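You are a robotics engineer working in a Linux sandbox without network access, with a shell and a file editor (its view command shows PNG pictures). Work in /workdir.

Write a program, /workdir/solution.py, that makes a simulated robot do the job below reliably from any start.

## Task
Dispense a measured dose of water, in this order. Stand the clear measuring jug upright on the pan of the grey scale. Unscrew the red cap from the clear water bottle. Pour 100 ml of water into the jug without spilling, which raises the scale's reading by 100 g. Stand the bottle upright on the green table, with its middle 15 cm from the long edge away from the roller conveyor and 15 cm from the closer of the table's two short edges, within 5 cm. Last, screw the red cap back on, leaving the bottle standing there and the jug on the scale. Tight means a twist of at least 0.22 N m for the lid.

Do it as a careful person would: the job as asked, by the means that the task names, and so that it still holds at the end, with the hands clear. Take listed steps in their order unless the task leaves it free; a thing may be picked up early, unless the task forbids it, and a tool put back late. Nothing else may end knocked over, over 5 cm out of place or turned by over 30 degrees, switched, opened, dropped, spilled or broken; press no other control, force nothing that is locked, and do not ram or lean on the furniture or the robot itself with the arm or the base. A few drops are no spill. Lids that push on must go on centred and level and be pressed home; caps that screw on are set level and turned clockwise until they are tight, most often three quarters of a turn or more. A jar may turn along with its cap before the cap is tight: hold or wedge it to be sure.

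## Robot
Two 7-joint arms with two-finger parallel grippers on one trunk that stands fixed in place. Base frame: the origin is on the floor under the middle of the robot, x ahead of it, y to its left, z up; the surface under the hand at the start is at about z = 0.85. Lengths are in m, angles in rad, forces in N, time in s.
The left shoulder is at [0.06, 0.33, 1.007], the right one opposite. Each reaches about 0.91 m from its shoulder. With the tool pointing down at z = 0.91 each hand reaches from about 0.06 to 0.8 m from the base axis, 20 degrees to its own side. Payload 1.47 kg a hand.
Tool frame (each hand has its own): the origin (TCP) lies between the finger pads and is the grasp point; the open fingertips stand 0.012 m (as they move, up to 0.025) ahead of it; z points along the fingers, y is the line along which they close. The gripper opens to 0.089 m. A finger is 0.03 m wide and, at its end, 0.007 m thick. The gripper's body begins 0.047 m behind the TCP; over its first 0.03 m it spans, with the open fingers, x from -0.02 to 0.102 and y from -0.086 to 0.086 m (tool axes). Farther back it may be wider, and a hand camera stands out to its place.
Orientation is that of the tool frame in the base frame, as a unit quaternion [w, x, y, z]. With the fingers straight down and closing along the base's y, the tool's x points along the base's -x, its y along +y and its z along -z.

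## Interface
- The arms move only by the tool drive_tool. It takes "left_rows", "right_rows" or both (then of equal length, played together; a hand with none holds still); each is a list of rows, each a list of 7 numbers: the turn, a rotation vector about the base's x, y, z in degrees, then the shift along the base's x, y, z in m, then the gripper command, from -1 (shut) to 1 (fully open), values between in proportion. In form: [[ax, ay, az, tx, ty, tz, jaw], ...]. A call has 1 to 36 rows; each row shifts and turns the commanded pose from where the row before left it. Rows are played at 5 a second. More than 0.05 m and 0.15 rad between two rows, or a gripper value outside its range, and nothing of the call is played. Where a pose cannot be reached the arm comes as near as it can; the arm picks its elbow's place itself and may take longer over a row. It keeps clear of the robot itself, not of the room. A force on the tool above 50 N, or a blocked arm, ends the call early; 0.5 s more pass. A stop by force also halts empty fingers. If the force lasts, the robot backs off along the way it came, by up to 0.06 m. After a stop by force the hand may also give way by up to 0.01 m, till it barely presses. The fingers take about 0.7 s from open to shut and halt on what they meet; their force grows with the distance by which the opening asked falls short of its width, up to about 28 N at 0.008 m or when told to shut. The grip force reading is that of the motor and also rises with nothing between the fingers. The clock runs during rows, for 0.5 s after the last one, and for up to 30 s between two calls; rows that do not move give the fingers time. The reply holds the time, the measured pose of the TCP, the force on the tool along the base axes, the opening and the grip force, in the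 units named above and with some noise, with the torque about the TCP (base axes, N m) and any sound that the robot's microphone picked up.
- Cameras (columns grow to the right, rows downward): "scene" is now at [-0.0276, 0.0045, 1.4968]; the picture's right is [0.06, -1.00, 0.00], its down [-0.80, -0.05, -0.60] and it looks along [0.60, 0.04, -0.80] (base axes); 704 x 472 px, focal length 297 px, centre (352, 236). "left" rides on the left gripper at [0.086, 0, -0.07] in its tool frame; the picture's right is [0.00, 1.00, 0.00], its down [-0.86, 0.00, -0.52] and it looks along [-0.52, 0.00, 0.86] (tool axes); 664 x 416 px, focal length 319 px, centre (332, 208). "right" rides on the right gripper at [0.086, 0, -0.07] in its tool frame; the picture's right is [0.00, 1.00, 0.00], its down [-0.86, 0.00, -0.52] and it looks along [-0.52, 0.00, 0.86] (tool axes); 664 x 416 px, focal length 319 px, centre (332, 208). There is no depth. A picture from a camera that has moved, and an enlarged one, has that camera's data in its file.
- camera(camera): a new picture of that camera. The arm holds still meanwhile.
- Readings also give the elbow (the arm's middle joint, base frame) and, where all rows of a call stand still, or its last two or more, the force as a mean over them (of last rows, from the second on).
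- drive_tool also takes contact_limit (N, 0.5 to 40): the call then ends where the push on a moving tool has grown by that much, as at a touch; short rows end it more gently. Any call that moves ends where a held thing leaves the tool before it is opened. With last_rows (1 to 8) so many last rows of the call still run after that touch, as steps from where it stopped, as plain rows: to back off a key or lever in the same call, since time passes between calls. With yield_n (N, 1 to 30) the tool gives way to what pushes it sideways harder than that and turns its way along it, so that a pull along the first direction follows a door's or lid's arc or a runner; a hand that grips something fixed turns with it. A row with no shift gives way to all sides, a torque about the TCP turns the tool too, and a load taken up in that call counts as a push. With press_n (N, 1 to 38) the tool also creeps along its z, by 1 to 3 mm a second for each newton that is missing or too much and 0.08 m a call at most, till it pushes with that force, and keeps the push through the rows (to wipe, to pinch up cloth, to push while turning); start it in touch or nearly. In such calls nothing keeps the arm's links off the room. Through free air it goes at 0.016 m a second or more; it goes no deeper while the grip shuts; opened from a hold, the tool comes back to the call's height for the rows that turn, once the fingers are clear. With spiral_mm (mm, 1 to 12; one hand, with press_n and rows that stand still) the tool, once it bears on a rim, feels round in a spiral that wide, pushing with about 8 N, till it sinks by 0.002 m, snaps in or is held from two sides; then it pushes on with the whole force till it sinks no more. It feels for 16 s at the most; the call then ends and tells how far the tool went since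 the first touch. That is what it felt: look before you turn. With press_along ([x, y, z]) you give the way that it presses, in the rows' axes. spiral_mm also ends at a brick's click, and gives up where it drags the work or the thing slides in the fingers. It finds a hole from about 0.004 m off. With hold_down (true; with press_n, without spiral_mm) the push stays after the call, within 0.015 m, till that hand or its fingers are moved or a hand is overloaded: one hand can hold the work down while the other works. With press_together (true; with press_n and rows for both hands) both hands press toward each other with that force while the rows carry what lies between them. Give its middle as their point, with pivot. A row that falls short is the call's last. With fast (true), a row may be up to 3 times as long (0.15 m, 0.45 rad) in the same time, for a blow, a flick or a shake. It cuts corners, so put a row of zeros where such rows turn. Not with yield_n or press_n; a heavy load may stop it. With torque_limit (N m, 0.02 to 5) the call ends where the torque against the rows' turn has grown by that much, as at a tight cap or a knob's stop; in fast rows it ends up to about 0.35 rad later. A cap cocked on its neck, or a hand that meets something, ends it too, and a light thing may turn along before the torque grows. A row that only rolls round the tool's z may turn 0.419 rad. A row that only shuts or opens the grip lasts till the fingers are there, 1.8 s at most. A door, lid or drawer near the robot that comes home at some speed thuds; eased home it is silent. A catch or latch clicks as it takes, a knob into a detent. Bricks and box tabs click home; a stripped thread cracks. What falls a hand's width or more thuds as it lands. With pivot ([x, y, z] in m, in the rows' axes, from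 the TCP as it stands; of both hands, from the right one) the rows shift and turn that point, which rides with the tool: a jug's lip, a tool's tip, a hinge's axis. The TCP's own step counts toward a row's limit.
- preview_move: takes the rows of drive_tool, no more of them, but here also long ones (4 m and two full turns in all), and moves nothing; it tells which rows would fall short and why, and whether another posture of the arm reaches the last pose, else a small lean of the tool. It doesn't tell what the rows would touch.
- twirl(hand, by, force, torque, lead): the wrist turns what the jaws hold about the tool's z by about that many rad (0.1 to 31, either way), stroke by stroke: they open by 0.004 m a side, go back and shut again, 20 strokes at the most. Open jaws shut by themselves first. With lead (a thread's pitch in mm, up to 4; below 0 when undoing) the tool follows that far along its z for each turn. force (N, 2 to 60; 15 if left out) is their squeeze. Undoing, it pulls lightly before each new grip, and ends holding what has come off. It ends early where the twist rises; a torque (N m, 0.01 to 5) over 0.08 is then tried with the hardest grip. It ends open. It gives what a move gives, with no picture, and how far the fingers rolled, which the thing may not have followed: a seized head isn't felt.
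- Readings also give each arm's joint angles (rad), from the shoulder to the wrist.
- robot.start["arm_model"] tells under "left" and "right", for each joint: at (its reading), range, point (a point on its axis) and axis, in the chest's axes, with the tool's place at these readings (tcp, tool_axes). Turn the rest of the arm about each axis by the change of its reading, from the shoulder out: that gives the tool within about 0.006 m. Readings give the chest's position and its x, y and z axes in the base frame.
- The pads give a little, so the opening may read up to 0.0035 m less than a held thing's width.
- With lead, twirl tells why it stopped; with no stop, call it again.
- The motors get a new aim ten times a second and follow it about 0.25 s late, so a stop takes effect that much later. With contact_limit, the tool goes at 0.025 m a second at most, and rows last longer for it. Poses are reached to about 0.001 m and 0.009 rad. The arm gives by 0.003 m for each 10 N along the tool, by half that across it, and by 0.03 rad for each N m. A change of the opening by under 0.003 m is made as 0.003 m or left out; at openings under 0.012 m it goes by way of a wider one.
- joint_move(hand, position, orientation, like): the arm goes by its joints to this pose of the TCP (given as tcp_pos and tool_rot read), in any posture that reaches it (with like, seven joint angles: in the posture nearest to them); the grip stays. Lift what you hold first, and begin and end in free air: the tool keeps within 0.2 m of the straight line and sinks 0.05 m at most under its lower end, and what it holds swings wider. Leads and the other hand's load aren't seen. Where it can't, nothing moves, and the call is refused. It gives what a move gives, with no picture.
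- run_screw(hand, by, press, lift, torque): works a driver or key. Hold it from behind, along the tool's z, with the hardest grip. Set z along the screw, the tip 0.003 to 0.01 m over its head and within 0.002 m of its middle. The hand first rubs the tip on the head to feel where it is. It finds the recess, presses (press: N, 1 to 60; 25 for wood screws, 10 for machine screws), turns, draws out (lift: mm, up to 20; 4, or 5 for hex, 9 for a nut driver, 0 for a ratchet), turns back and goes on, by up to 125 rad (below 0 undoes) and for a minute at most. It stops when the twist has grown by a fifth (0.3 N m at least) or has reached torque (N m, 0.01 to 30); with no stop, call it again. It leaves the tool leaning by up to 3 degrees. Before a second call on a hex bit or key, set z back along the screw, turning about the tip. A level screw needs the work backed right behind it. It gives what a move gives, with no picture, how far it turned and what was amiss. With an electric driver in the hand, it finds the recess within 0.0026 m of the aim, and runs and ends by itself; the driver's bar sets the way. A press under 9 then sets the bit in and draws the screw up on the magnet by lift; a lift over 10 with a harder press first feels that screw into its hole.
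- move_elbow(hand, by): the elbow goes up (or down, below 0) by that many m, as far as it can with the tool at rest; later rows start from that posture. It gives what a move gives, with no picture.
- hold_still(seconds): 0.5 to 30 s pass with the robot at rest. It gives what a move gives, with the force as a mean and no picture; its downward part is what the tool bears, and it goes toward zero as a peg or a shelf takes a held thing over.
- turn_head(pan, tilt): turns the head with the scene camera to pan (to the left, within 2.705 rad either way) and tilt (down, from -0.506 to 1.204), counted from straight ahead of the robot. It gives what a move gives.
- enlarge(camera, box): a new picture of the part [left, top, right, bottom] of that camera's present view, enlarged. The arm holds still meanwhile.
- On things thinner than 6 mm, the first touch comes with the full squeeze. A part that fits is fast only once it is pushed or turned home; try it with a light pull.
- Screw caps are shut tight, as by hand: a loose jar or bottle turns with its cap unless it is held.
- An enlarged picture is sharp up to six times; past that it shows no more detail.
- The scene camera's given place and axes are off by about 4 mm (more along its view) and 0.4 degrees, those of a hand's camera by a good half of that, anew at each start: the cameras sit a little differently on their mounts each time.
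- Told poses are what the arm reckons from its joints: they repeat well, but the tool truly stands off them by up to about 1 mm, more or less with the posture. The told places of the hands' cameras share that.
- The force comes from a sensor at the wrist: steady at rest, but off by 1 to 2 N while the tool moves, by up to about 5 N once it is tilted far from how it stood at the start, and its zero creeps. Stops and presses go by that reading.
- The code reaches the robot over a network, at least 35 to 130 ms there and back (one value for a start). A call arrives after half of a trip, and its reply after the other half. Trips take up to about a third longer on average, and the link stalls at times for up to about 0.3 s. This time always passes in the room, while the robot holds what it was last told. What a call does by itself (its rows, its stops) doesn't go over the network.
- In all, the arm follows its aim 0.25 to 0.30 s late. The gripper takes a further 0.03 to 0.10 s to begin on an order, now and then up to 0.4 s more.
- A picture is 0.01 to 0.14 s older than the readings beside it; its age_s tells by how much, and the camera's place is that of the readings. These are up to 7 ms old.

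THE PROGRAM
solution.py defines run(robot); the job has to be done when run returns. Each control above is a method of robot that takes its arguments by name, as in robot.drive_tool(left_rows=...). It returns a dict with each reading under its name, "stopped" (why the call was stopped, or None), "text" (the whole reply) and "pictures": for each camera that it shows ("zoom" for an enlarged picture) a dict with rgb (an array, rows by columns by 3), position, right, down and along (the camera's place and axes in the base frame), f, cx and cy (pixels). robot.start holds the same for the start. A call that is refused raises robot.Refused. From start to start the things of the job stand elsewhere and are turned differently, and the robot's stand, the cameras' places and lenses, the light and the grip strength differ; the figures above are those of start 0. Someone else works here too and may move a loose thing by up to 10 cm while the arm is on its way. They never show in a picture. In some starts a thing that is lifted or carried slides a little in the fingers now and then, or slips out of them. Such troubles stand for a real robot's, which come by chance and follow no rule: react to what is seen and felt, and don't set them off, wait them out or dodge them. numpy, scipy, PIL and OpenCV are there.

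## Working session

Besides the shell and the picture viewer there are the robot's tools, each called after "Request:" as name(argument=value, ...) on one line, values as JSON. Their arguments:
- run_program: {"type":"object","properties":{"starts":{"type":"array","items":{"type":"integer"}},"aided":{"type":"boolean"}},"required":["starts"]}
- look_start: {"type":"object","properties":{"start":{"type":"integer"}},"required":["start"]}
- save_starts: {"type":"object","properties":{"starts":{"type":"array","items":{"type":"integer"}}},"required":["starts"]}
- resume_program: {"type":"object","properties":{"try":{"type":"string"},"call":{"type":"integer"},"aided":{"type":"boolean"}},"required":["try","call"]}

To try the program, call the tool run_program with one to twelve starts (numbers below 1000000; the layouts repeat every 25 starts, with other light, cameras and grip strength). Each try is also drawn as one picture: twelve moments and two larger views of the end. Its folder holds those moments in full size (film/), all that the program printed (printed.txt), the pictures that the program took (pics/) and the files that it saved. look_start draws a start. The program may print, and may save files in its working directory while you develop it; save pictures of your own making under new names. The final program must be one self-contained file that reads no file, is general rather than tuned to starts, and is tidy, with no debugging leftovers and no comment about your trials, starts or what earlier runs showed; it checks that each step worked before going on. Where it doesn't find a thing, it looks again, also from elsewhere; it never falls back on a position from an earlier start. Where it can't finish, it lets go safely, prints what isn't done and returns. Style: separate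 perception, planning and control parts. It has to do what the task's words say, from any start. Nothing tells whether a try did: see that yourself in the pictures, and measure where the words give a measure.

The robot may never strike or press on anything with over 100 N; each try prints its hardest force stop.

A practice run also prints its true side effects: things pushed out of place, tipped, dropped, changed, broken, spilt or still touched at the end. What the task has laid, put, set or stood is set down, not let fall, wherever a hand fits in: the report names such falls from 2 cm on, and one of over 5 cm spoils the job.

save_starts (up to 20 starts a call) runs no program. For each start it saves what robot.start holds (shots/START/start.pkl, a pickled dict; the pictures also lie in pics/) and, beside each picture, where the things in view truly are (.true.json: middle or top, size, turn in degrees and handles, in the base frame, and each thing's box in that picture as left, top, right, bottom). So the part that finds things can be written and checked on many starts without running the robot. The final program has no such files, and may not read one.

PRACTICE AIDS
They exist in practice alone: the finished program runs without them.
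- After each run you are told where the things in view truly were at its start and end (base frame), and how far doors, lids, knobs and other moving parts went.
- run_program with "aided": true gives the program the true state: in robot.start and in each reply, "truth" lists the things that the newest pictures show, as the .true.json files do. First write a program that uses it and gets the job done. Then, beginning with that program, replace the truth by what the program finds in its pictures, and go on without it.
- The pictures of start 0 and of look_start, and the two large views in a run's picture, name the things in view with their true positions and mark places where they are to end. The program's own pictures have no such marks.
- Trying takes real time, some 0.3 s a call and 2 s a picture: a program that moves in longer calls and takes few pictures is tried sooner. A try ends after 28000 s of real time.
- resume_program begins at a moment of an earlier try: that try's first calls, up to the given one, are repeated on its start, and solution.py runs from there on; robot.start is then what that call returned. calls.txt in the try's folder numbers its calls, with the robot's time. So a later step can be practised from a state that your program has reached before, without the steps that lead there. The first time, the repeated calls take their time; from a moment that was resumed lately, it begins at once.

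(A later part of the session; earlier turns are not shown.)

```bash
cd /workdir; cat dev/parts/00_head.py dev/parts/10_perception.py
```

```text
"""Dispense 100 ml of water from a screw-cap bottle into a jug on a scale.

The left hand stands the jug on the scale, then holds the bottle from the side and
pours.  The right hand turns the cap from above, and its camera reads the scale.

The file has three parts: perception (pictures to poses and readings), planning
(poses to grasps and paths) and control (the robot and the steps of the job).
Lengths are in m and angles in rad, in the robot's base frame.
"""
import copy
import itertools
from dataclasses import dataclass

import cv2
import numpy as np
from scipy.optimize import least_squares
from scipy.spatial.transform import Rotation

# The job.
DOSE_G = 100.0
GOAL_INSET = 0.15               # of the bottle's middle from the two table edges
CAP_TORQUE = 0.36               # N m, with a margin over the 0.22 that counts as tight

# Shapes of the things.  Heights count from each thing's own foot.
TABLE_Z, TABLE_THICKNESS = 0.85, 0.025
WORK_DEPTH, WORK_WIDTH = 0.55, 0.80     # of the part of the table that the job uses
# Boxes to keep out of, from the table's corner: its back, the machine, the loose tubes.
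EQUIPMENT_ZONES = [((0.55, 0.0, 0.0), (1.0, 2.0, 0.25)), ((0.455, 0.52, 0.0), (1.0, 2.0, 0.16))]
CLUTTER_ZONE = ((0.0, 0.66, 0.0), (1.0, 2.0, 0.04))
SCALE_SIZE = (0.22, 0.17, 0.018)    # the scale's x points to the end with the display
PAN_CENTRE = (-0.018, 0.0, 0.018)
DISPLAY_CENTRE, DISPLAY_SIZE = (0.087, 0.005, 0.018), (0.024, 0.060)
BUTTON_CENTRE, BUTTON_RADIUS = (0.086, 0.056, 0.020), 0.009
JUG_HEIGHT, JUG_FOOT_RADIUS, JUG_RIM_RADIUS = 0.145, 0.0485, 0.0585
JUG_FLARE = (JUG_RIM_RADIUS - JUG_FOOT_RADIUS) / JUG_HEIGHT
HANDLE_REACH = 0.0965           # the jug's x points to its handle, away from the spout
BOTTLE_HEIGHT, BOTTLE_RADIUS, MOUTH_RADIUS = 0.243, 0.038, 0.0135
BOTTLE_MASS_G = 40.0
BOTTLE_PROFILE = np.array([(0.0, 0.038), (0.165, 0.038), (0.212, 0.018),
                           (0.222, 0.018), (0.223, 0.0135), (0.243, 0.0135)])
CAP_RADIUS, CAP_LENGTH = 0.0175, 0.022
CAP_SEAT = 0.224                # the height of the shut cap's lower edge on the bottle
CAP_REST = 0.004                # how much higher it rests before it is turned
CAP_PROFILE = np.array([(0.0, 0.0176), (0.0207, 0.0169), (0.0216, 0.0165), (0.022, 0.0156)])
BAND_PROFILE = np.array([(0.2185, 0.0174), (0.2225, 0.0174)])      # it stays on the neck

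UP = np.array([0.0, 0.0, 1.0])


class JobError(Exception):
    """A step cannot be finished."""


class Setback(Exception):
    """Something went otherwise than planned; the step has to look and try again."""


def unit(vector):
    return vector / np.linalg.norm(vector, axis=-1, keepdims=True)


def heading_vector(angle):
    return np.array([np.cos(angle), np.sin(angle), 0.0])


def heading_of(vector):
    return float(np.arctan2(vector[1], vector[0]))


def wrap(angle):
    return (angle + np.pi) % (2 * np.pi) - np.pi


def flat_distance(a, b):
    return float(np.hypot(a[0] - b[0], a[1] - b[1]))


def turn(axis, angle):
    """The rotation matrix about a unit axis."""
    x, y, z = axis
    cross = np.array([[0.0, -z, y], [z, 0.0, -x], [-y, x, 0.0]])
    return np.eye(3) + np.sin(angle) * cross + (1.0 - np.cos(angle)) * cross @ cross


def rotation_vector(matrix):
    return Rotation.from_matrix(matrix).as_rotvec()


@dataclass
class Pose:
    """A place p and a rotation R, whose columns are the frame's axes."""
    p: np.ndarray
    R: np.ndarray

    def __matmul__(self, other):
        return Pose(self.p + self.R @ other.p, self.R @ other.R)

    def apply(self, points):
        return np.asarray(points) @ self.R.T + self.p

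    def inverse(self):
        return Pose(-self.R.T @ self.p, self.R.T)

    def shifted(self, shift):
        return Pose(self.p + shift, self.R)

    def turned(self, axis, angle, about):
        rotation = turn(axis, angle)
        return Pose(about + rotation @ (self.p - about), rotation @ self.R)

    def towards(self, other, share):
        twist = Rotation.from_rotvec(share * rotation_vector(other.R @ self.R.T))
        return Pose(self.p + share * (other.p - self.p), twist.as_matrix() @ self.R)

    def gap(self, other):
        """The distance and the angle to another pose."""
        return (float(np.linalg.norm(other.p - self.p)),
                float(np.linalg.norm(rotation_vector(other.R @ self.R.T))))

    @property
    def tilt(self):
        return float(np.arccos(np.clip(self.R[2, 2], -1.0, 1.0)))

    @property
    def yaw(self):
        return heading_of(self.R[:, 0])


def standing(place, z, yaw=0.0):
    return Pose(np.array([place[0], place[1], z]), turn(UP, yaw))


# ======================================================================================
# Perception
# ======================================================================================

TABLE_COLOUR = np.array([118.0, 134.0, 125.0])      # what white balance makes of it


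class View:
    """A picture with its camera, white-balanced by the given channel gains."""

    def __init__(self, picture, gains=(1.0, 1.0, 1.0)):
        self.rgb = np.asarray(picture["rgb"], np.float32) * np.float32(gains)
        self.position = np.array(picture["position"], float)
        self.axes = np.array([picture["right"], picture["down"], picture["along"]], float)
        self.f = float(picture["f"])
        self.centre = np.array([picture["cx"], picture["cy"]], float) - 0.5
        self.size = np.array(self.rgb.shape[1::-1])
        self._edge_fields = {}

    def moved(self, motion):
        """The same camera after a rigid motion, to tell where things will appear."""
        view = copy.copy(self)
        view.position, view.axes = motion.apply(self.position), self.axes @ motion.R.T
        return view

    def depth(self, points):
        return (np.asarray(points) - self.position) @ self.axes[2]

    def project(self, points):
        local = (np.asarray(points) - self.position) @ self.axes.T
        return self.centre + self.f * local[..., :2] / np.maximum(local[..., 2:], 1e-3)

    def shows(self, points, margin=0):
        pixels = self.project(points)
        return np.all((pixels >= margin) & (pixels < self.size - margin), axis=-1)

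    def ray(self, pixel):
        """The direction through a pixel, scaled to unit depth."""
        return self.axes[2] + ((np.asarray(pixel) - self.centre) / self.f) @ self.axes[:2]

    def on_level(self, pixel, z):
        ray = self.ray(pixel)
        return self.position + ray * (z - self.position[2]) / ray[..., 2:]

    def sample(self, image, points):
        """The image's values at a two-dimensional array of points; zero outside."""
        return cv2.remap(image, self.project(points).astype(np.float32), None,
                         cv2.INTER_LINEAR)

    def edge_field(self, spread):
        """Edge directions as doubled-angle vectors, alike for faint and strong edges."""
        if spread not in self._edge_fields:
            grey = cv2.GaussianBlur(np.sqrt(self.rgb.mean(axis=2) + 20.0), (0, 0), 0.8)
            gx, gy = cv2.Sobel(grey, -1, 1, 0), cv2.Sobel(grey, -1, 0, 1)
            tensor = np.dstack([gy * gy - gx * gx, -2 * gx * gy, gx * gx + gy * gy])
            tensor = cv2.GaussianBlur(tensor, (0, 0), 1.0)
            grain = np.percentile(tensor[..., 2], 30) + 1e-4
            field = tensor[..., :2] / (tensor[..., 2:] + 8.0 * grain)
            self._edge_fields[spread] = cv2.GaussianBlur(field, (0, 0), spread)
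        return self._edge_fields[spread]


def level_grid(x_range, y_range, step, z):
    x, y = np.meshgrid(np.arange(*x_range, step), np.arange(*y_range, step), indexing="ij")
    return np.dstack([x, y, np.full_like(x, z)])


def white_balance(view):
    """Channel gains that give the table in front of the robot its known colour."""
    grid = level_grid((0.35, 0.65), (-0.3, 0.4), 0.01, TABLE_Z)
    colours = view.sample(view.rgb, grid)[view.shows(grid, 2)]
    if len(colours) < 100:
        return np.ones(3)
    gains = TABLE_COLOUR / np.maximum(np.median(colours, axis=0), 1.0)
    return gains / gains.mean()


def climb(score, start, steps, halvings=4):
    """Pattern search for a maximum; score takes one row of parameters per candidate."""
    best, steps = np.array(start, float), np.array(steps, float)
    moves = np.array(list(itertools.product((0, -1, 1), repeat=len(best))))
    moves = moves[np.abs(moves).sum(axis=1) <= 3]
    for _ in range(60):
        values = score(best + moves * steps)
        choice = int(np.argmax(values))
        best += moves[choice] * steps
        if choice == 0:
            steps, halvings = steps / 2, halvings - 1
            if halvings < 0:
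                break
    return best, float(values[choice])


# ---- The table -----------------------------------------------------------------------

def find_table(view):
    """The frame at the table's near right corner: x into the table, y along its front."""
    grid = level_grid((0.1, 0.75), (-0.8, 0.6), 0.003, TABLE_Z)
    colours = cv2.GaussianBlur(view.sample(view.rgb, grid), (0, 0), 1.0)
    green = (2 * colours[..., 1] - colours[..., 0] - colours[..., 2]) / (colours.sum(2) + 1)
    mask = ((green > 0.02) & (green < 0.15) & (colours[..., 1] > 50)).astype(np.uint8)
    mask = cv2.morphologyEx(mask, cv2.MORPH_OPEN, np.ones((7, 7), np.uint8))
    count, labels, stats, _ = cv2.connectedComponentsWithStats(mask)
    if count < 2 or stats[1:, cv2.CC_STAT_AREA].max() < 0.15 / 0.003 ** 2:
        return None
    top = labels == 1 + np.argmax(stats[1:, cv2.CC_STAT_AREA])
    soft = cv2.GaussianBlur(top.astype(np.float32), (0, 0), 2.0)
    front = np.c_[np.zeros(50), np.linspace(0.01, 0.7, 50)]
    end = np.c_[np.linspace(0.01, 0.38, 50), np.zeros(50)]
    inward = np.repeat([(0.006, 0.0), (0.0, 0.006)], 50, axis=0)

    def contrasts(corners):
        """For each row of x, y and yaw, how well the front and the end follow the border."""
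        cos, sin = np.cos(corners[:, 2:]), np.sin(corners[:, 2:])
        total = 0.0
        for side in (1, -1):
            x, y = (np.r_[front, end] + side * inward).T
            cells = np.dstack([corners[:, 1:2] + sin * x + cos * y - grid[0, 0, 1],
                               corners[:, 0:1] + cos * x - sin * y - grid[0, 0, 0]]) / 0.003
            total = total + side * cv2.remap(soft, np.float32(cells), None, cv2.INTER_LINEAR)
        return total.reshape(-1, 2, 50).mean(axis=2)

    first_cells = [np.median(top.argmax(axis)[top.any(axis)]) for axis in (0, 1)]
    guess = grid[0, 0, :2] + 0.003 * np.array(first_cells)
    corner, _ = climb(lambda rows: contrasts(rows).sum(axis=1), [*guess, 0.0], [0.008, 0.008, 0.02])
    if contrasts(corner[None]).min() < 0.3:
        return None
    # The front face is green too, so the border seen there is that face's lower edge.
    corner[0] += TABLE_THICKNESS * (corner[0] - view.position[0]) / (view.position[2] - TABLE_Z)
    return standing(corner, TABLE_Z, corner[2])


# ---- Outlines: the jug and the scale -------------------------------------------------

def curve(points, closed=False):
    """Points of a curve with its tangents."""
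    points = np.asarray(points, float)
    if closed:
        return points, unit(np.roll(points, -1, axis=0) - np.roll(points, 1, axis=0))
    return points, unit(np.gradient(points, axis=0))


def circle(radius, z, count, centre=(0.0, 0.0)):
    angles = np.linspace(0.0, 2 * np.pi, count, endpoint=False)
    return np.c_[centre[0] + radius * np.cos(angles), centre[1] + radius * np.sin(angles),
                 np.full(count, z)]


def rounded_rectangle(centre, size, corner, count):
    half = np.array(size[:2]) / 2 - corner
    arc = np.linspace(0.0, np.pi / 2, 8)
    path = np.concatenate([
        half * signs + corner * np.c_[np.cos(arc + k * np.pi / 2), np.sin(arc + k * np.pi / 2)]
        for k, signs in enumerate([(1, 1), (-1, 1), (-1, -1), (1, -1), (1, 1)])])[:33]
    length = np.r_[0.0, np.cumsum(np.linalg.norm(np.diff(path, axis=0), axis=1))]
    at = np.linspace(0.0, length[-1], count, endpoint=False)
    return centre + np.c_[np.interp(at, length, path[:, 0]), np.interp(at, length, path[:, 1]),
                          np.zeros(count)]


class Outline:
    """Fixed curves of a thing, in its own frame."""

    def __init__(self, curves):
        self.points = np.concatenate([points for points, _ in curves])
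        self.tangents = np.concatenate([tangents for _, tangents in curves])

    def seen_from(self, cameras):
        """Points and tangents for each camera place; a zero tangent means no edge."""
        shape = (len(cameras),) + self.points.shape
        return np.broadcast_to(self.points, shape), np.broadcast_to(self.tangents, shape)


class JugOutline(Outline):
    """Rim, floor and flanks of the jug; in detail also the spout and the handle.

    The floor shows clearly only while the jug stands; of one that lies, the foot's edge does.
    """

    HANDLE = np.array([(0.064, 0.131), (0.072, 0.131), (0.080, 0.130), (0.088, 0.127),
                       (0.094, 0.120)] + [(HANDLE_REACH, z) for z in
                                          np.linspace(0.111, 0.042, 11)])
    HANDLE_WIDTH, HANDLE_THICKNESS = 0.022, 0.009

    def __init__(self, detailed, lying=False):
        count = 72 if detailed else 24
        radius = JUG_RIM_RADIUS
        if detailed:
            off_spout = np.linspace(-np.pi, np.pi, count, endpoint=False)
            radius = radius + 0.0135 * np.exp(-(np.abs(off_spout) / 0.33) ** 1.6)
        floor = circle(0.0495, 0.0, count // 3) if lying else circle(0.0455, 0.006, count * 2 // 3)
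        super().__init__([curve(circle(radius, JUG_HEIGHT, count), closed=True),
                          curve(floor, closed=True)])
        self.flank_heights = np.linspace(0.012, 0.13, count // 4)
        self.handle = curve(np.insert(self.HANDLE, 1, 0.0, axis=1)) if detailed else None

    def seen_from(self, cameras):
        parts = [super().seen_from(cameras)] + [self._flank(cameras, side) for side in (1, -1)]
        if self.handle:
            parts += [self._handle_edge(cameras, side) for side in (1, -1)]
        return tuple(np.concatenate(arrays, axis=1) for arrays in zip(*parts))

    def _flank(self, cameras, side):
        ratio = ((JUG_FOOT_RADIUS + JUG_FLARE * cameras[:, 2])
                 / np.hypot(cameras[:, 0], cameras[:, 1]))
        angle = np.arctan2(cameras[:, 1], cameras[:, 0]) + side * np.arccos(np.clip(ratio, -1, 1))
        outward = np.c_[np.cos(angle), np.sin(angle), np.zeros_like(angle)][:, None]
        slope = UP + JUG_FLARE * outward
        points = JUG_FOOT_RADIUS * outward + self.flank_heights[:, None] * slope
        return points, np.broadcast_to(slope * (np.abs(ratio) < 1)[:, None, None], points.shape)

    def _handle_edge(self, cameras, side):
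        middle, along = self.handle
        wide = np.array([0.0, self.HANDLE_WIDTH / 2, 0.0])
        thick = np.cross(along, [0.0, self.HANDLE_THICKNESS / 2, 0.0])
        across = np.cross(along, cameras[:, None] - middle)
        a, b = (across @ wide)[..., None], (across * thick).sum(axis=2, keepdims=True)
        points = middle + side * (a * wide + b * thick) / (np.hypot(a, b) + 1e-12)
        return points, np.broadcast_to(along, points.shape)


def scale_outline(count):
    top = np.array([0.0, 0.0, SCALE_SIZE[2]])
    return Outline([curve(points, closed=True) for points in (
        rounded_rectangle(top, SCALE_SIZE, 0.022, count),
        rounded_rectangle(np.array(DISPLAY_CENTRE), DISPLAY_SIZE, 0.001, count // 3),
        circle(BUTTON_RADIUS, BUTTON_CENTRE[2], count // 8, BUTTON_CENTRE))])


JUG_ROUGH, JUG_DETAILED = JugOutline(False), JugOutline(True)
LYING_ROUGH, LYING_DETAILED = JugOutline(False, lying=True), JugOutline(True, lying=True)
SCALE_ROUGH, SCALE_DETAILED = scale_outline(40), scale_outline(120)


def outline_match(views, outline, places, rotations, slack):
    """How well the edges in the views follow an outline, from -1 to 1, for many poses.

    slack is the misplacement, in m, that the match should still respond to.
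    """
    total = np.zeros(len(places))
    for view in views:
        distance = max(float(view.depth(places.mean(axis=0))), 0.15)
        field = view.edge_field(max(0.5, round(2 * slack * view.f / distance) / 2))
        for first in range(0, len(places), 2000):
            part = slice(first, first + 2000)
            offset, rotation = places[part] - view.position, rotations[part]
            points, tangents = outline.seen_from(-np.einsum("ni,nij->nj", offset, rotation))
            to_camera = np.float32(rotation.transpose(0, 2, 1) @ view.axes.T)
            points = np.float32(points) @ to_camera + np.float32(offset @ view.axes.T)[:, None]
            tangents = np.float32(tangents) @ to_camera
            flat = points[..., :2] / np.maximum(points[..., 2:], 1e-3)
            du, dv = np.moveaxis(tangents[..., :2] - flat * tangents[..., 2:], 2, 0)
            seen = cv2.remap(field, flat * np.float32(view.f) + np.float32(view.centre), None,
                             cv2.INTER_LINEAR)
            agreement = seen[..., 0] * (du * du - dv * dv) + seen[..., 1] * 2 * du * dv
            total[part] += (agreement / (du * du + dv * dv + 1e-6)).mean(axis=1)
    return total / len(views)


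def rest_poses(rest, rows):
    """Poses of a thing that rests as given, shifted and turned by rows of x, y, yaw."""
    rotations = Rotation.from_rotvec(rows[:, 2:3] * UP).as_matrix()
    return rotations @ rest.p + rows * [1.0, 1.0, 0.0], rotations @ rest.R


def fit_resting(views, outline, rest, start, slacks):
    """Refine x, y and yaw with ever less slack; gives them and their match."""
    for slack in slacks:
        start, quality = climb(
            lambda rows: outline_match(views, outline, *rest_poses(rest, rows), slack),
            start, [slack, slack, slack / 0.06], halvings=2)
    return start, quality


def rough_places(views, outline, rest, area, step, yaws, count):
    """The best few distinct rows of x, y, yaw for an outline within a rectangle."""
    rows = np.stack(np.meshgrid(np.arange(*area[0], step), np.arange(*area[1], step), yaws),
                    axis=-1).reshape(-1, 3)
    values = outline_match(views, outline, *rest_poses(rest, rows), step / 2)
    chosen = []
    for _ in range(count):
        row = rows[np.argmax(values)]
        chosen.append(row)
        values[(np.hypot(*(rows - row)[:, :2].T) < 2.5 * step)
               & (np.abs(wrap(rows[:, 2] - row[2])) < 0.4)] = -1.0
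    return chosen


@dataclass
class Sighting:
    pose: Pose
    quality: float


def best_sighting(views, outline, starts):
    """Fit an outline from each pair of a resting pose and x, y, yaw; keep the best."""
    fits = [(rest, *fit_resting(views, outline, rest, row, (0.003,))) for rest, row in starts]
    fits = [(rest, *fit_resting(views, outline, rest, row, (0.0015, 0.0007)))
            for rest, row, _ in sorted(fits, key=lambda fit: -fit[2])[:3]]
    rest, row, quality = max(fits, key=lambda fit: fit[2])
    return Sighting(standing(row, 0.0, row[2]) @ rest, quality)


def square_around(place, half):
    return (place[0] - half, place[0] + half), (place[1] - half, place[1] + half)


def find_scale(views, area):
    rest = standing((0.0, 0.0), TABLE_Z)
    yaws = np.radians(np.arange(0, 360, 7.5))
    rows = rough_places(views, SCALE_ROUGH, rest, area, 0.008, yaws, 8)
    return best_sighting(views, SCALE_DETAILED, [(rest, row) for row in rows])


def find_upright_jug(views, area, z):
    rest = standing((0.0, 0.0), z)
    yaws = np.radians(np.arange(0, 360, 6.0))
    starts = []
    for row in rough_places(views, JUG_ROUGH, rest, area, 0.004, [0.0], 5):
        row, _ = fit_resting(views, JUG_ROUGH, rest, row, (0.002,))
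        rows = np.c_[np.tile(row[:2], (len(yaws), 1)), yaws]
        values = outline_match(views, JUG_DETAILED, *rest_poses(rest, rows), 0.0015)
        starts.append((rest, rows[np.argmax(values)]))
    return best_sighting(views, JUG_DETAILED, starts)


def lying_rest(side):
    """The jug on its flank with its mouth towards +x, rolled onto the handle at one side."""
    flank = turn((0.0, 1.0, 0.0), np.pi / 2 - np.arctan(JUG_FLARE))
    return Pose(np.array([-JUG_HEIGHT / 2, 0.0, TABLE_Z + JUG_FOOT_RADIUS]),
                flank @ turn(UP, side * np.radians(63.0)))


def find_lying_jug(views, area):
    yaws = np.radians(np.arange(0, 360, 7.5))
    rows = rough_places(views, LYING_ROUGH, lying_rest(1), area, 0.008, yaws, 8)
    return best_sighting(views, LYING_DETAILED,
                         [(lying_rest(side), row) for row in rows for side in (1, -1)])


def refind_jug(views, jug, reach):
    """The jug within reach of where it was, resting as it did."""
    area = square_around(jug.apply(JUG_HEIGHT / 2 * UP), reach)
    if jug.tilt < 0.5:
        return find_upright_jug(views, area, jug.p[2])
    return find_lying_jug(views, area)


def refit_pinched_jug(views, jug, pinch):
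    """The jug after the closing fingers may have swung it round the pinch."""
    rest = jug.shifted(-pinch * [1.0, 1.0, 0.0])
    starts = [(rest, np.r_[pinch[:2], swing]) for swing in np.radians([-12, -6, 0, 6, 12])]
    return best_sighting(views, JUG_DETAILED if jug.tilt < 0.5 else LYING_DETAILED, starts)
```

```bash
cd /workdir; cat dev/parts/11_red.py dev/parts/12_display.py dev/parts/21_doser.py dev/parts/30_rig.py
```

```text
# ---- Red parts: the cap, and the band that it leaves on the neck ---------------------

def turned_shape(profile):
    """Points all over a shape of revolution, from its pairs of height and radius."""
    return np.concatenate([circle(radius, z, 72) for z, radius in profile])


CAP_SHAPE = turned_shape(CAP_PROFILE)
BAND_SHAPE = turned_shape(BAND_PROFILE)
CAPPED_SHAPE = np.r_[CAP_SHAPE + CAP_SEAT * UP, BAND_SHAPE]
COMPASS = circle(1.0, 0.0, 48)[:, :2]


def red_patches(view):
    """The pixels of each connected red patch, without the dim glow that it casts."""
    r, g, b = cv2.GaussianBlur(view.rgb, (0, 0), 0.7).transpose(2, 0, 1)
    excess = r - np.maximum(g, b) - np.abs(g - b)
    mask = (excess > 0.17 * (r + 25.0)).astype(np.uint8)
    count, labels, stats, _ = cv2.connectedComponentsWithStats(mask)
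    patches = []
    for label in range(1, count):
        left, top, width, height, area = stats[label]
        if area >= 8:
            rows, columns = np.nonzero(labels[top:top + height, left:left + width] == label)
            strength = excess[rows + top, columns + left]
            pixels = np.c_[columns + left, rows + top].astype(float)
            patches.append(pixels[strength > 0.5 * np.median(strength)])
    return patches


def pixels_near(view, patches, point, reach):
    """All patches whose middle lies within reach, in m, of a point's place in the view."""
    limit = reach * view.f / max(float(view.depth(point)), 0.02)
    near = [patch for patch in patches
            if np.linalg.norm(patch.mean(axis=0) - view.project(point)) < limit]
    return np.concatenate(near + [np.zeros((0, 2))])


def lower_side(view, point, least):
    """The directions in a picture that have at least that share of the way down at a point."""
    downward = unit(view.project(point - 0.01 * UP) - view.project(point))
    return COMPASS[COMPASS @ downward > least]


def border_misfit(view, pixels, centre, directions=COMPASS):
    """A function of a convex shape's points: how much further than a patch they reach.

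    It gives a value for each direction, in units of what a good fit may leave.
    """
    metres = float(view.depth(centre)) / view.f
    reach = (pixels @ directions.T).max(axis=0) + 0.3
    weight = metres / (0.0005 + 0.6 * metres)
    return lambda points: weight * ((view.project(points) @ directions.T).max(axis=0) - reach)


def robust_fit(misfit, start):
    """The values that leave the least misfit; None unless most of it is under one."""
    start = least_squares(misfit, start, x_scale="jac", max_nfev=20).x
    result = least_squares(misfit, start, loss="cauchy", f_scale=0.5, x_scale="jac", max_nfev=40)
    return result.x if np.percentile(np.abs(result.fun), 70) < 1.0 else None


def fit_on_level(view, pixels, shape, z, directions=COMPASS):
    """The origin of a shape that stands at height z; None if the patch isn't that shape."""
    middle = shape.mean(axis=0)
    guess = view.on_level(pixels.mean(axis=0), z + middle[2])
    misfit = border_misfit(view, pixels, guess, directions)
    found = robust_fit(lambda place: misfit(shape - middle + place), guess)
    if found is None:
        return None
    on_level = view.on_level(view.project(found), z + middle[2])
    size_ratio = view.depth(found) / view.depth(on_level)
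    return on_level - middle if abs(size_ratio - 1.0) < 0.15 else None


def inside(area, place):
    return area[0][0] < place[0] < area[0][1] and area[1][0] < place[1] < area[1][1]


def find_bottle(view, area, capped):
    """The bottle's foot, found by its cap or by the band on its open neck; None if unseen."""
    shape = CAPPED_SHAPE if capped else BAND_SHAPE
    level = TABLE_Z + shape[:, 2].mean()
    patches = []
    for patch in sorted(red_patches(view), key=len, reverse=True):
        middle = view.on_level(patch.mean(axis=0), level)
        depth = float(view.depth(middle))
        is_thin = len(patch) < (0.022 * view.f / depth) ** 2
        if depth > 0.04 and (capped or is_thin):
            patches.append((patch, middle))
    for _, middle in [(patch, middle) for patch, middle in patches if inside(area, middle)][:12]:
        pixels = pixels_near(view, [patch for patch, _ in patches], middle, 0.026)
        unhidden = COMPASS if capped else lower_side(view, middle, -0.15)
        foot = fit_on_level(view, pixels, shape, TABLE_Z, unhidden) if len(pixels) > 20 else None
        if foot is not None:
            return foot
    return None


def bottle_slide(view, bottle):
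    """How far a tipped bottle's band lies off its expected place, in the bottle's frame.

    Between the pads it can't have moved along its y.  None if the band isn't seen.
    """
    band = bottle.apply(BAND_SHAPE.mean(axis=0))
    along = unit(view.project(band + 0.01 * bottle.R[:, 2]) - view.project(band))
    for patch in sorted(red_patches(view), key=len, reverse=True):
        across = patch @ [along[1], -along[0]]
        ends = patch[[np.argmin(across), np.argmax(across)]]
        width = np.ptp(across) * view.depth(band) / view.f
        ways = np.c_[bottle.R[:, 0], bottle.R[:, 2], -view.ray(ends.mean(axis=0))]
        x, z, _ = np.linalg.solve(ways, view.position - band)
        if abs(width - 2 * CAP_RADIUS) < 0.007 and np.hypot(x, z) < 0.07:
            return np.array([x, 0.0, z])
    return None


def find_loose_cap(view, area):
    """The foot of a cap that stands on the table; None if there is none."""
    for patch in sorted(red_patches(view), key=len, reverse=True):
        if len(patch) > 20 and inside(area, view.on_level(patch.mean(axis=0), TABLE_Z)):
            foot = fit_on_level(view, patch, CAP_SHAPE, TABLE_Z)
            if foot is not None:
                return foot
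    return None


def find_held_cap(views, expected):
    """The pose of a cap that has slid in the fingers, by its lower edge; None if unseen.

    The views have to look at it from different sides.
    """
    points = expected.apply(CAP_SHAPE)
    middle = points.mean(axis=0)
    misfits = []
    for view in views:
        near = [patch for patch in red_patches(view)
                if len(pixels_near(view, [patch], middle, 0.03))]
        if not near:
            return None
        misfits.append(border_misfit(view, max(near, key=len), middle,
                                     lower_side(view, middle, 0.6)))
    slide = robust_fit(lambda shift: np.concatenate([each(points + shift) for each in misfits]),
                       np.zeros(3))
    return None if slide is None else expected.shifted(slide)


def cap_rise(view, foot):
    """How far the cap on a bottle stands over its shut height; None if it isn't there, level."""
    middle = foot + CAPPED_SHAPE.mean(axis=0)
    pixels = pixels_near(view, red_patches(view), middle, 0.035)
    if len(pixels) < 20:
        return None
    misfit = border_misfit(view, pixels, middle)

    def shape(values):
        x, y, rise = values
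        return foot + [x, y, 0.0] + np.r_[CAP_SHAPE + (CAP_SEAT + rise) * UP, BAND_SHAPE]

    values = robust_fit(lambda values: misfit(shape(values)), np.zeros(3))
    return None if values is None else float(values[2])

# ---- The scale's display -------------------------------------------------------------

GLYPH_SIZE = (7, 10)            # columns and rows of ink levels from 0 to 9
GLYPHS = [
    "0389830188489149303945920296691019669101965920296493049418858810389830",
    "0278400388850044384000038400003840000384000038400003840023586325888886",
    "0478840387578347203850000485000288100388300388200187100058755536888886",
    "0478740387478336103840000483003784000368710000285571028648747840478750",
    "0005970002998000678800392880185088058108808644884888899800008800000870",
    "3888883495333149300005956520598898334204960000297451039659758931588740",
    "0278840188579239401315923310687898169515956920196493029618847930279840",
    "6888896355569600005820002950000781000395000069200018800002960000385000",
    "0588851486269458303953851593058885027646836820286681028748525951578851",
    "0489720397488169203946910296595159618987860133295131049329758810488720",
]
DISPLAY_STEP = 0.0002


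def display_ink(view, scale):
    """The display, seen straight and upright, as ink from 0 to 1; None if it isn't seen."""
    rows, columns = np.meshgrid(np.arange(-0.034, 0.034, DISPLAY_STEP),
                                np.arange(-0.052, 0.052, DISPLAY_STEP), indexing="ij")
    points = scale.apply(DISPLAY_CENTRE + np.dstack([rows, columns, np.zeros_like(rows)]))
    image = view.sample(view.rgb, points)
    r, g, b = cv2.GaussianBlur(image, (0, 0), 2.0).transpose(2, 0, 1)
    height, width = (np.array(DISPLAY_SIZE) / DISPLAY_STEP).astype(int)
    glow = np.clip(2 * g - r - b, -10.0, 40.0) * (g > 0.7 * np.percentile(g, 80))
    sums = cv2.matchTemplate(np.float32(glow), np.ones((height, width), np.float32),
                             cv2.TM_CCORR)
    top, left = np.unravel_index(np.argmax(sums), sums.shape)
    grey = image[top + 2:top + height - 6, left + 8:left + width - 8].mean(axis=2)
    paper, black = np.percentile(grey, 70), np.percentile(grey, 1)
    return np.clip((paper - grey) / (paper - black), 0, 1) if black < 0.65 * paper else None


def glyph_boxes(ink):
    """Left, top, width and height of each character, from left to right."""
    _, _, stats, _ = cv2.connectedComponentsWithStats((ink > 0.55).astype(np.uint8))
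    boxes = []
    for left, top, width, height, _ in sorted(map(tuple, stats[1:])):
        if 0.011 < height * DISPLAY_STEP < 0.018:
            count = max(1, round(width / height / 0.75))
            boxes += [(left + k * width / count, top, width / count, height)
                      for k in range(count)]
    return boxes


def glyph_image(ink, box):
    left, top, width, height = box
    patch = cv2.getRectSubPix(ink, (round(0.75 * height), int(height)),
                              (left + (width - 1) / 2, top + (height - 1) / 2))
    return cv2.resize(patch, GLYPH_SIZE, interpolation=cv2.INTER_AREA).ravel()


def read_display(view, scale):
    """The grams on the display; None unless all of it reads cleanly."""
    ink = display_ink(view, scale)
    boxes = [] if ink is None else glyph_boxes(ink)
    if not 2 <= len(boxes) <= 5:
        return None
    digits, unit_sign = boxes[:-1], boxes[-1]
    off_centre = (digits[0][0] + unit_sign[0] + unit_sign[2] - ink.shape[1]) / 2 * DISPLAY_STEP
    if unit_sign[1] < digits[-1][1] + 0.12 * digits[-1][3] or abs(off_centre) > 0.003:
        return None
    patterns = np.array([[int(level) for level in glyph] for glyph in GLYPHS], float)
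    grams = 0
    for box in digits:
        likeness = np.corrcoef(glyph_image(ink, box), patterns)[0, 1:]
        if not likeness.max() > 0.85:
            return None
        grams = 10 * grams + int(np.argmax(likeness))
    return grams


class Doser:
    """Chooses the tilt and the length of each dash of water from the scale's readings.

    Only a reading at rest can be trusted, so the water comes in dashes, and each is too
    short to give more than what is missing.
    """

    TILTS = np.radians(np.arange(50.0, 106.0, 2.0))
    KEPT = water_kept(TILTS)
    PAUSE = np.radians(3.0)     # tipping back by this much stops the flow

    def __init__(self, water, missing):
        self.missing = missing
        # The wrist weighs only roughly, so begin well short of where water should come.
        self.kept = water + 110.0

    @property
    def is_done(self):
        return self.missing <= 1

    @property
    def tilt(self):
        return float(np.interp(-self.kept, -self.KEPT, self.TILTS))

    @property
    def seconds(self):
        return float(np.clip(self.missing / 8.0, 0.4, 3.0))

    def note(self, missing):
        """Take in what is missing after a dash, and tip further if the flow was weak."""
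        flow, self.missing = (self.missing - missing) / self.seconds, missing
        if flow < np.clip(missing / 8.0, 1.5, 6.0):
            self.kept -= np.clip(0.35 * missing, 6.0, 35.0)

# ======================================================================================
# Control
# ======================================================================================

HEAD_TILT = 0.85
ROWS_PER_SECOND = 5


class Camera:
    """One of the robot's cameras; carrier gives the pose of the tool that it rides on."""

    def __init__(self, rig, name, carrier=lambda: standing((0.0, 0.0), 0.0)):
        self.rig, self.name, self.carrier = rig, name, carrier
        self.correction = np.zeros(3)       # of its told place, in the carrier's frame
        picture = rig.readings["pictures"][name]
        self.gains = white_balance(View(picture))
        self.remember(picture)

    def view_of(self, picture):
        view = View(picture, self.gains)
        view.position += self.carrier().R @ self.correction
        return view

    def remember(self, picture):
        view = self.view_of(picture)
        self.mounted = view.moved(self.carrier().inverse())
        return view

    def correct(self, error):
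        """Allow for things having been seen off their true places by this much."""
        self.correction -= self.carrier().R.T @ error

    def look(self):
        return self.remember(self.rig.call("camera", camera=self.name)["pictures"][self.name])

    def zoom(self, centre, reach):
        """An enlarged view of all that lies within reach of a point, as far as it is in view."""
        view = self.mounted.moved(self.carrier())
        pixels = reach * view.f / max(float(view.depth(centre)), reach)
        low = np.clip(view.project(centre) - pixels, 0, view.size)
        high = np.clip(view.project(centre) + pixels + 1, 0, view.size)
        if (high - low).min() < 16:
            return self.look()
        reply = self.rig.call("enlarge", camera=self.name, box=[int(v) for v in (*low, *high)])
        return self.view_of(reply["pictures"]["zoom"])


class Hand:
    """An arm with its gripper and camera."""

    WIDTHS = {"jug": (0.002, 0.016), "bottle": (0.066, 0.08), "cap": (0.03, 0.039)}

    def __init__(self, rig, side):
        self.rig, self.side = rig, side
        chest = Pose(np.array(rig.readings["chest position"], float),
                     np.array(rig.readings["chest axes"], float).T)
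        self.arm = ArmModel(rig.readings["arm_model"][side], chest)
        self.camera = Camera(rig, side, lambda: self.pose)
        self.jaw = 1.0
        self.gripped = None     # the thing that the fingers were last shut on
        self.aim = None         # the commanded pose, where it is known
        self.empty_force = np.zeros(3)      # on the tool before it last gripped

    def reading(self, name):
        return np.array(self.rig.readings[f"{self.side}_{name}"], float)

    @property
    def pose(self):
        rotation = Rotation.from_quat(np.roll(self.reading("tool_rot"), -1))
        return Pose(self.reading("tcp_pos"), rotation.as_matrix())

    @property
    def joints(self):
        return self.reading("joint angles")

    @property
    def width(self):
        return float(self.reading("grip_width"))

    @property
    def load(self):
        """The gripped thing, as long as the opening shows that it is still there."""
        low, high = self.WIDTHS.get(self.gripped, (0.0, 0.0))
        return self.gripped if low < self.width < high else None

    def check_load(self):
        if self.gripped != self.load:
            lost, self.gripped = self.gripped, None
            raise Setback(f"the {self.side} hand doesn't hold the {lost}")

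    def resting_force(self, seconds=0.5):
        self.rig.wait(seconds)
        return self.reading("mean force")

    def drive(self, rows, **options):
        rows = [[float(value) for value in (*row, self.jaw)] for row in rows]
        return self.rig.call("drive_tool", **{f"{self.side}_rows": rows}, **options)["stopped"]

    def move(self, waypoints, step=0.03, turn_step=0.14, touch=None):
        """Go straight through the waypoints.  With touch, in N, stop at a contact and say so."""
        poses, self.aim = [self.aim or self.pose], None
        poses += in_steps(poses + list(waypoints), step, turn_step)
        rows = [np.r_[np.degrees(rotation_vector(b.R @ a.R.T)), b.p - a.p]
                for a, b in zip(poses, poses[1:])]
        options = {"contact_limit": touch} if touch else {}
        for first in range(0, len(rows), 36):
            stopped = self.drive(rows[first:first + 36], **options)
            self.check_load()
            if stopped and touch and "as much as was asked" in stopped:
                return True
            if stopped:
                raise Setback(f"the {self.side} hand was {stopped}")
        distance, angle = self.pose.gap(poses[-1])
        if distance > 0.008 or angle > 0.08:
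            raise Setback(f"the {self.side} hand fell short of its aim")
        self.aim = poses[-1]
        return False

    def lift(self, pose):
        """Raise the gripped thing to a pose; gives its weight."""
        self.move([pose], step=0.008)
        weight = float((self.empty_force - self.resting_force(1.0))[2])
        if weight < 0.8:
            raise Setback(f"the {self.load} doesn't hang on the {self.side} hand")
        return weight

    def carry(self, waypoints):
        """Take a lifted thing through the waypoints; False where it slips or meets something.

        Fingers that let a thing slip may catch it again, so the opening alone doesn't tell.
        """
        force = self.resting_force()
        for pose in waypoints:
            drift = 3.0 * self.pose.gap(pose)[1]        # of the reading, as the tool turns
            if self.move([pose], step=0.012, turn_step=0.08, touch=3.0):
                return False
            before, force = force, self.resting_force()
            if np.linalg.norm(force - before) > 1.1 + drift:
                return False
        return True

    def feel_to(self, pose, step=0.005):
        """Go slowly to a pose that should be free to reach."""
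        if self.move([pose], step=step, touch=4.0):
            raise Setback(f"the {self.side} hand met something")

    def feel_in(self):
        """Press lightly and feel round until what is held sinks onto its counterpart."""
        self.aim = None
        self.drive(np.zeros((5, 6)), press_n=6.0, spiral_mm=4.0)
        self.check_load()

    def settle_at(self, pose):
        """Go to a pose, and take out the error that is left once the arm is at rest."""
        self.move([pose])
        for _ in range(2):
            self.rig.wait(0.5)
            distance, angle = self.pose.gap(pose)
            if distance < 0.0004 and angle < 0.006:
                return
            self.aim = None
            self.move([pose])

    def jump(self, pose, joints=None):
        """Go by the joints to a pose in free air."""
        joints = self.arm.posture(pose) if joints is None else joints
        if joints is None:
            raise Setback(f"the {self.side} hand doesn't reach that far")
        quaternion = np.roll(Rotation.from_matrix(pose.R).as_quat(), 1)
        request = {"hand": self.side, "position": pose.p.tolist(),
                   "orientation": quaternion.tolist(), "like": joints.tolist()}
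        try:
            stopped = self.rig.call("joint_move", **request)["stopped"]
        except Setback:         # from part of the way there, it may find the rest
            self.move([self.pose.shifted(0.25 * (pose.p - self.pose.p))])
            stopped = self.rig.call("joint_move", **request)["stopped"]
        self.aim = None
        if stopped:
            raise Setback(f"the {self.side} arm was {stopped}")
        self.rig.wait(0.5)
        self.check_load()

    def open(self, opening=FULL_OPENING):
        self.jaw, self.gripped = 2.0 * min(opening / FULL_OPENING, 1.0) - 1.0, None
        self.drive(np.zeros((3, 6)))

    def grip(self, thing):
        self.empty_force = self.resting_force(1.0)
        self.jaw, self.gripped = -1.0, thing
        self.drive(np.zeros((4, 6)))
        self.check_load()

    def twirl(self, **options):
        self.aim, self.gripped = None, None
        stopped = self.rig.call("twirl", hand=self.side, **options)["stopped"] or ""
        self.jaw = -1.0 if "still held" in stopped else 2.0 * self.width / FULL_OPENING - 1.0
        return stopped

    def unwind(self):
        """Roll the tool until the wrist's last joint is near the middle of its range."""
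        pose, roll = self.pose, -self.joints[6]
        self.move([pose.turned(pose.R[:, 2], share * roll, pose.p) for share in (0.5, 1.0)])

    def park(self):
        """Go from the cruising height to the side, out of the head's view."""
        side = self.arm.side
        pose = Pose(np.array([0.28, 0.46 * side, 1.27]), tool_rotation(side * np.pi / 2, np.pi / 2))
        if self.pose.gap(pose)[0] > 0.01:
            self.jump(pose)


class Rig:
    """The robot, with its latest readings."""

    def __init__(self, robot):
        self.robot, self.readings = robot, dict(robot.start)
        self.head = Camera(self, "scene")
        self.hands = {side: Hand(self, side) for side in ("left", "right")}
        self.head_pan = None

    def call(self, control, **arguments):
        try:
            reply = getattr(self.robot, control)(**arguments)
        except self.robot.Refused as refusal:
            raise Setback(f"{control} was refused: {refusal}") from refusal
        self.readings.update(reply)
        return reply

    def wait(self, seconds):
        self.call("hold_still", seconds=seconds)

    def turn_head(self, pan):
        if pan != self.head_pan:
            self.call("turn_head", pan=pan, tilt=HEAD_TILT)
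            self.head_pan = pan
            self.head.look()
```

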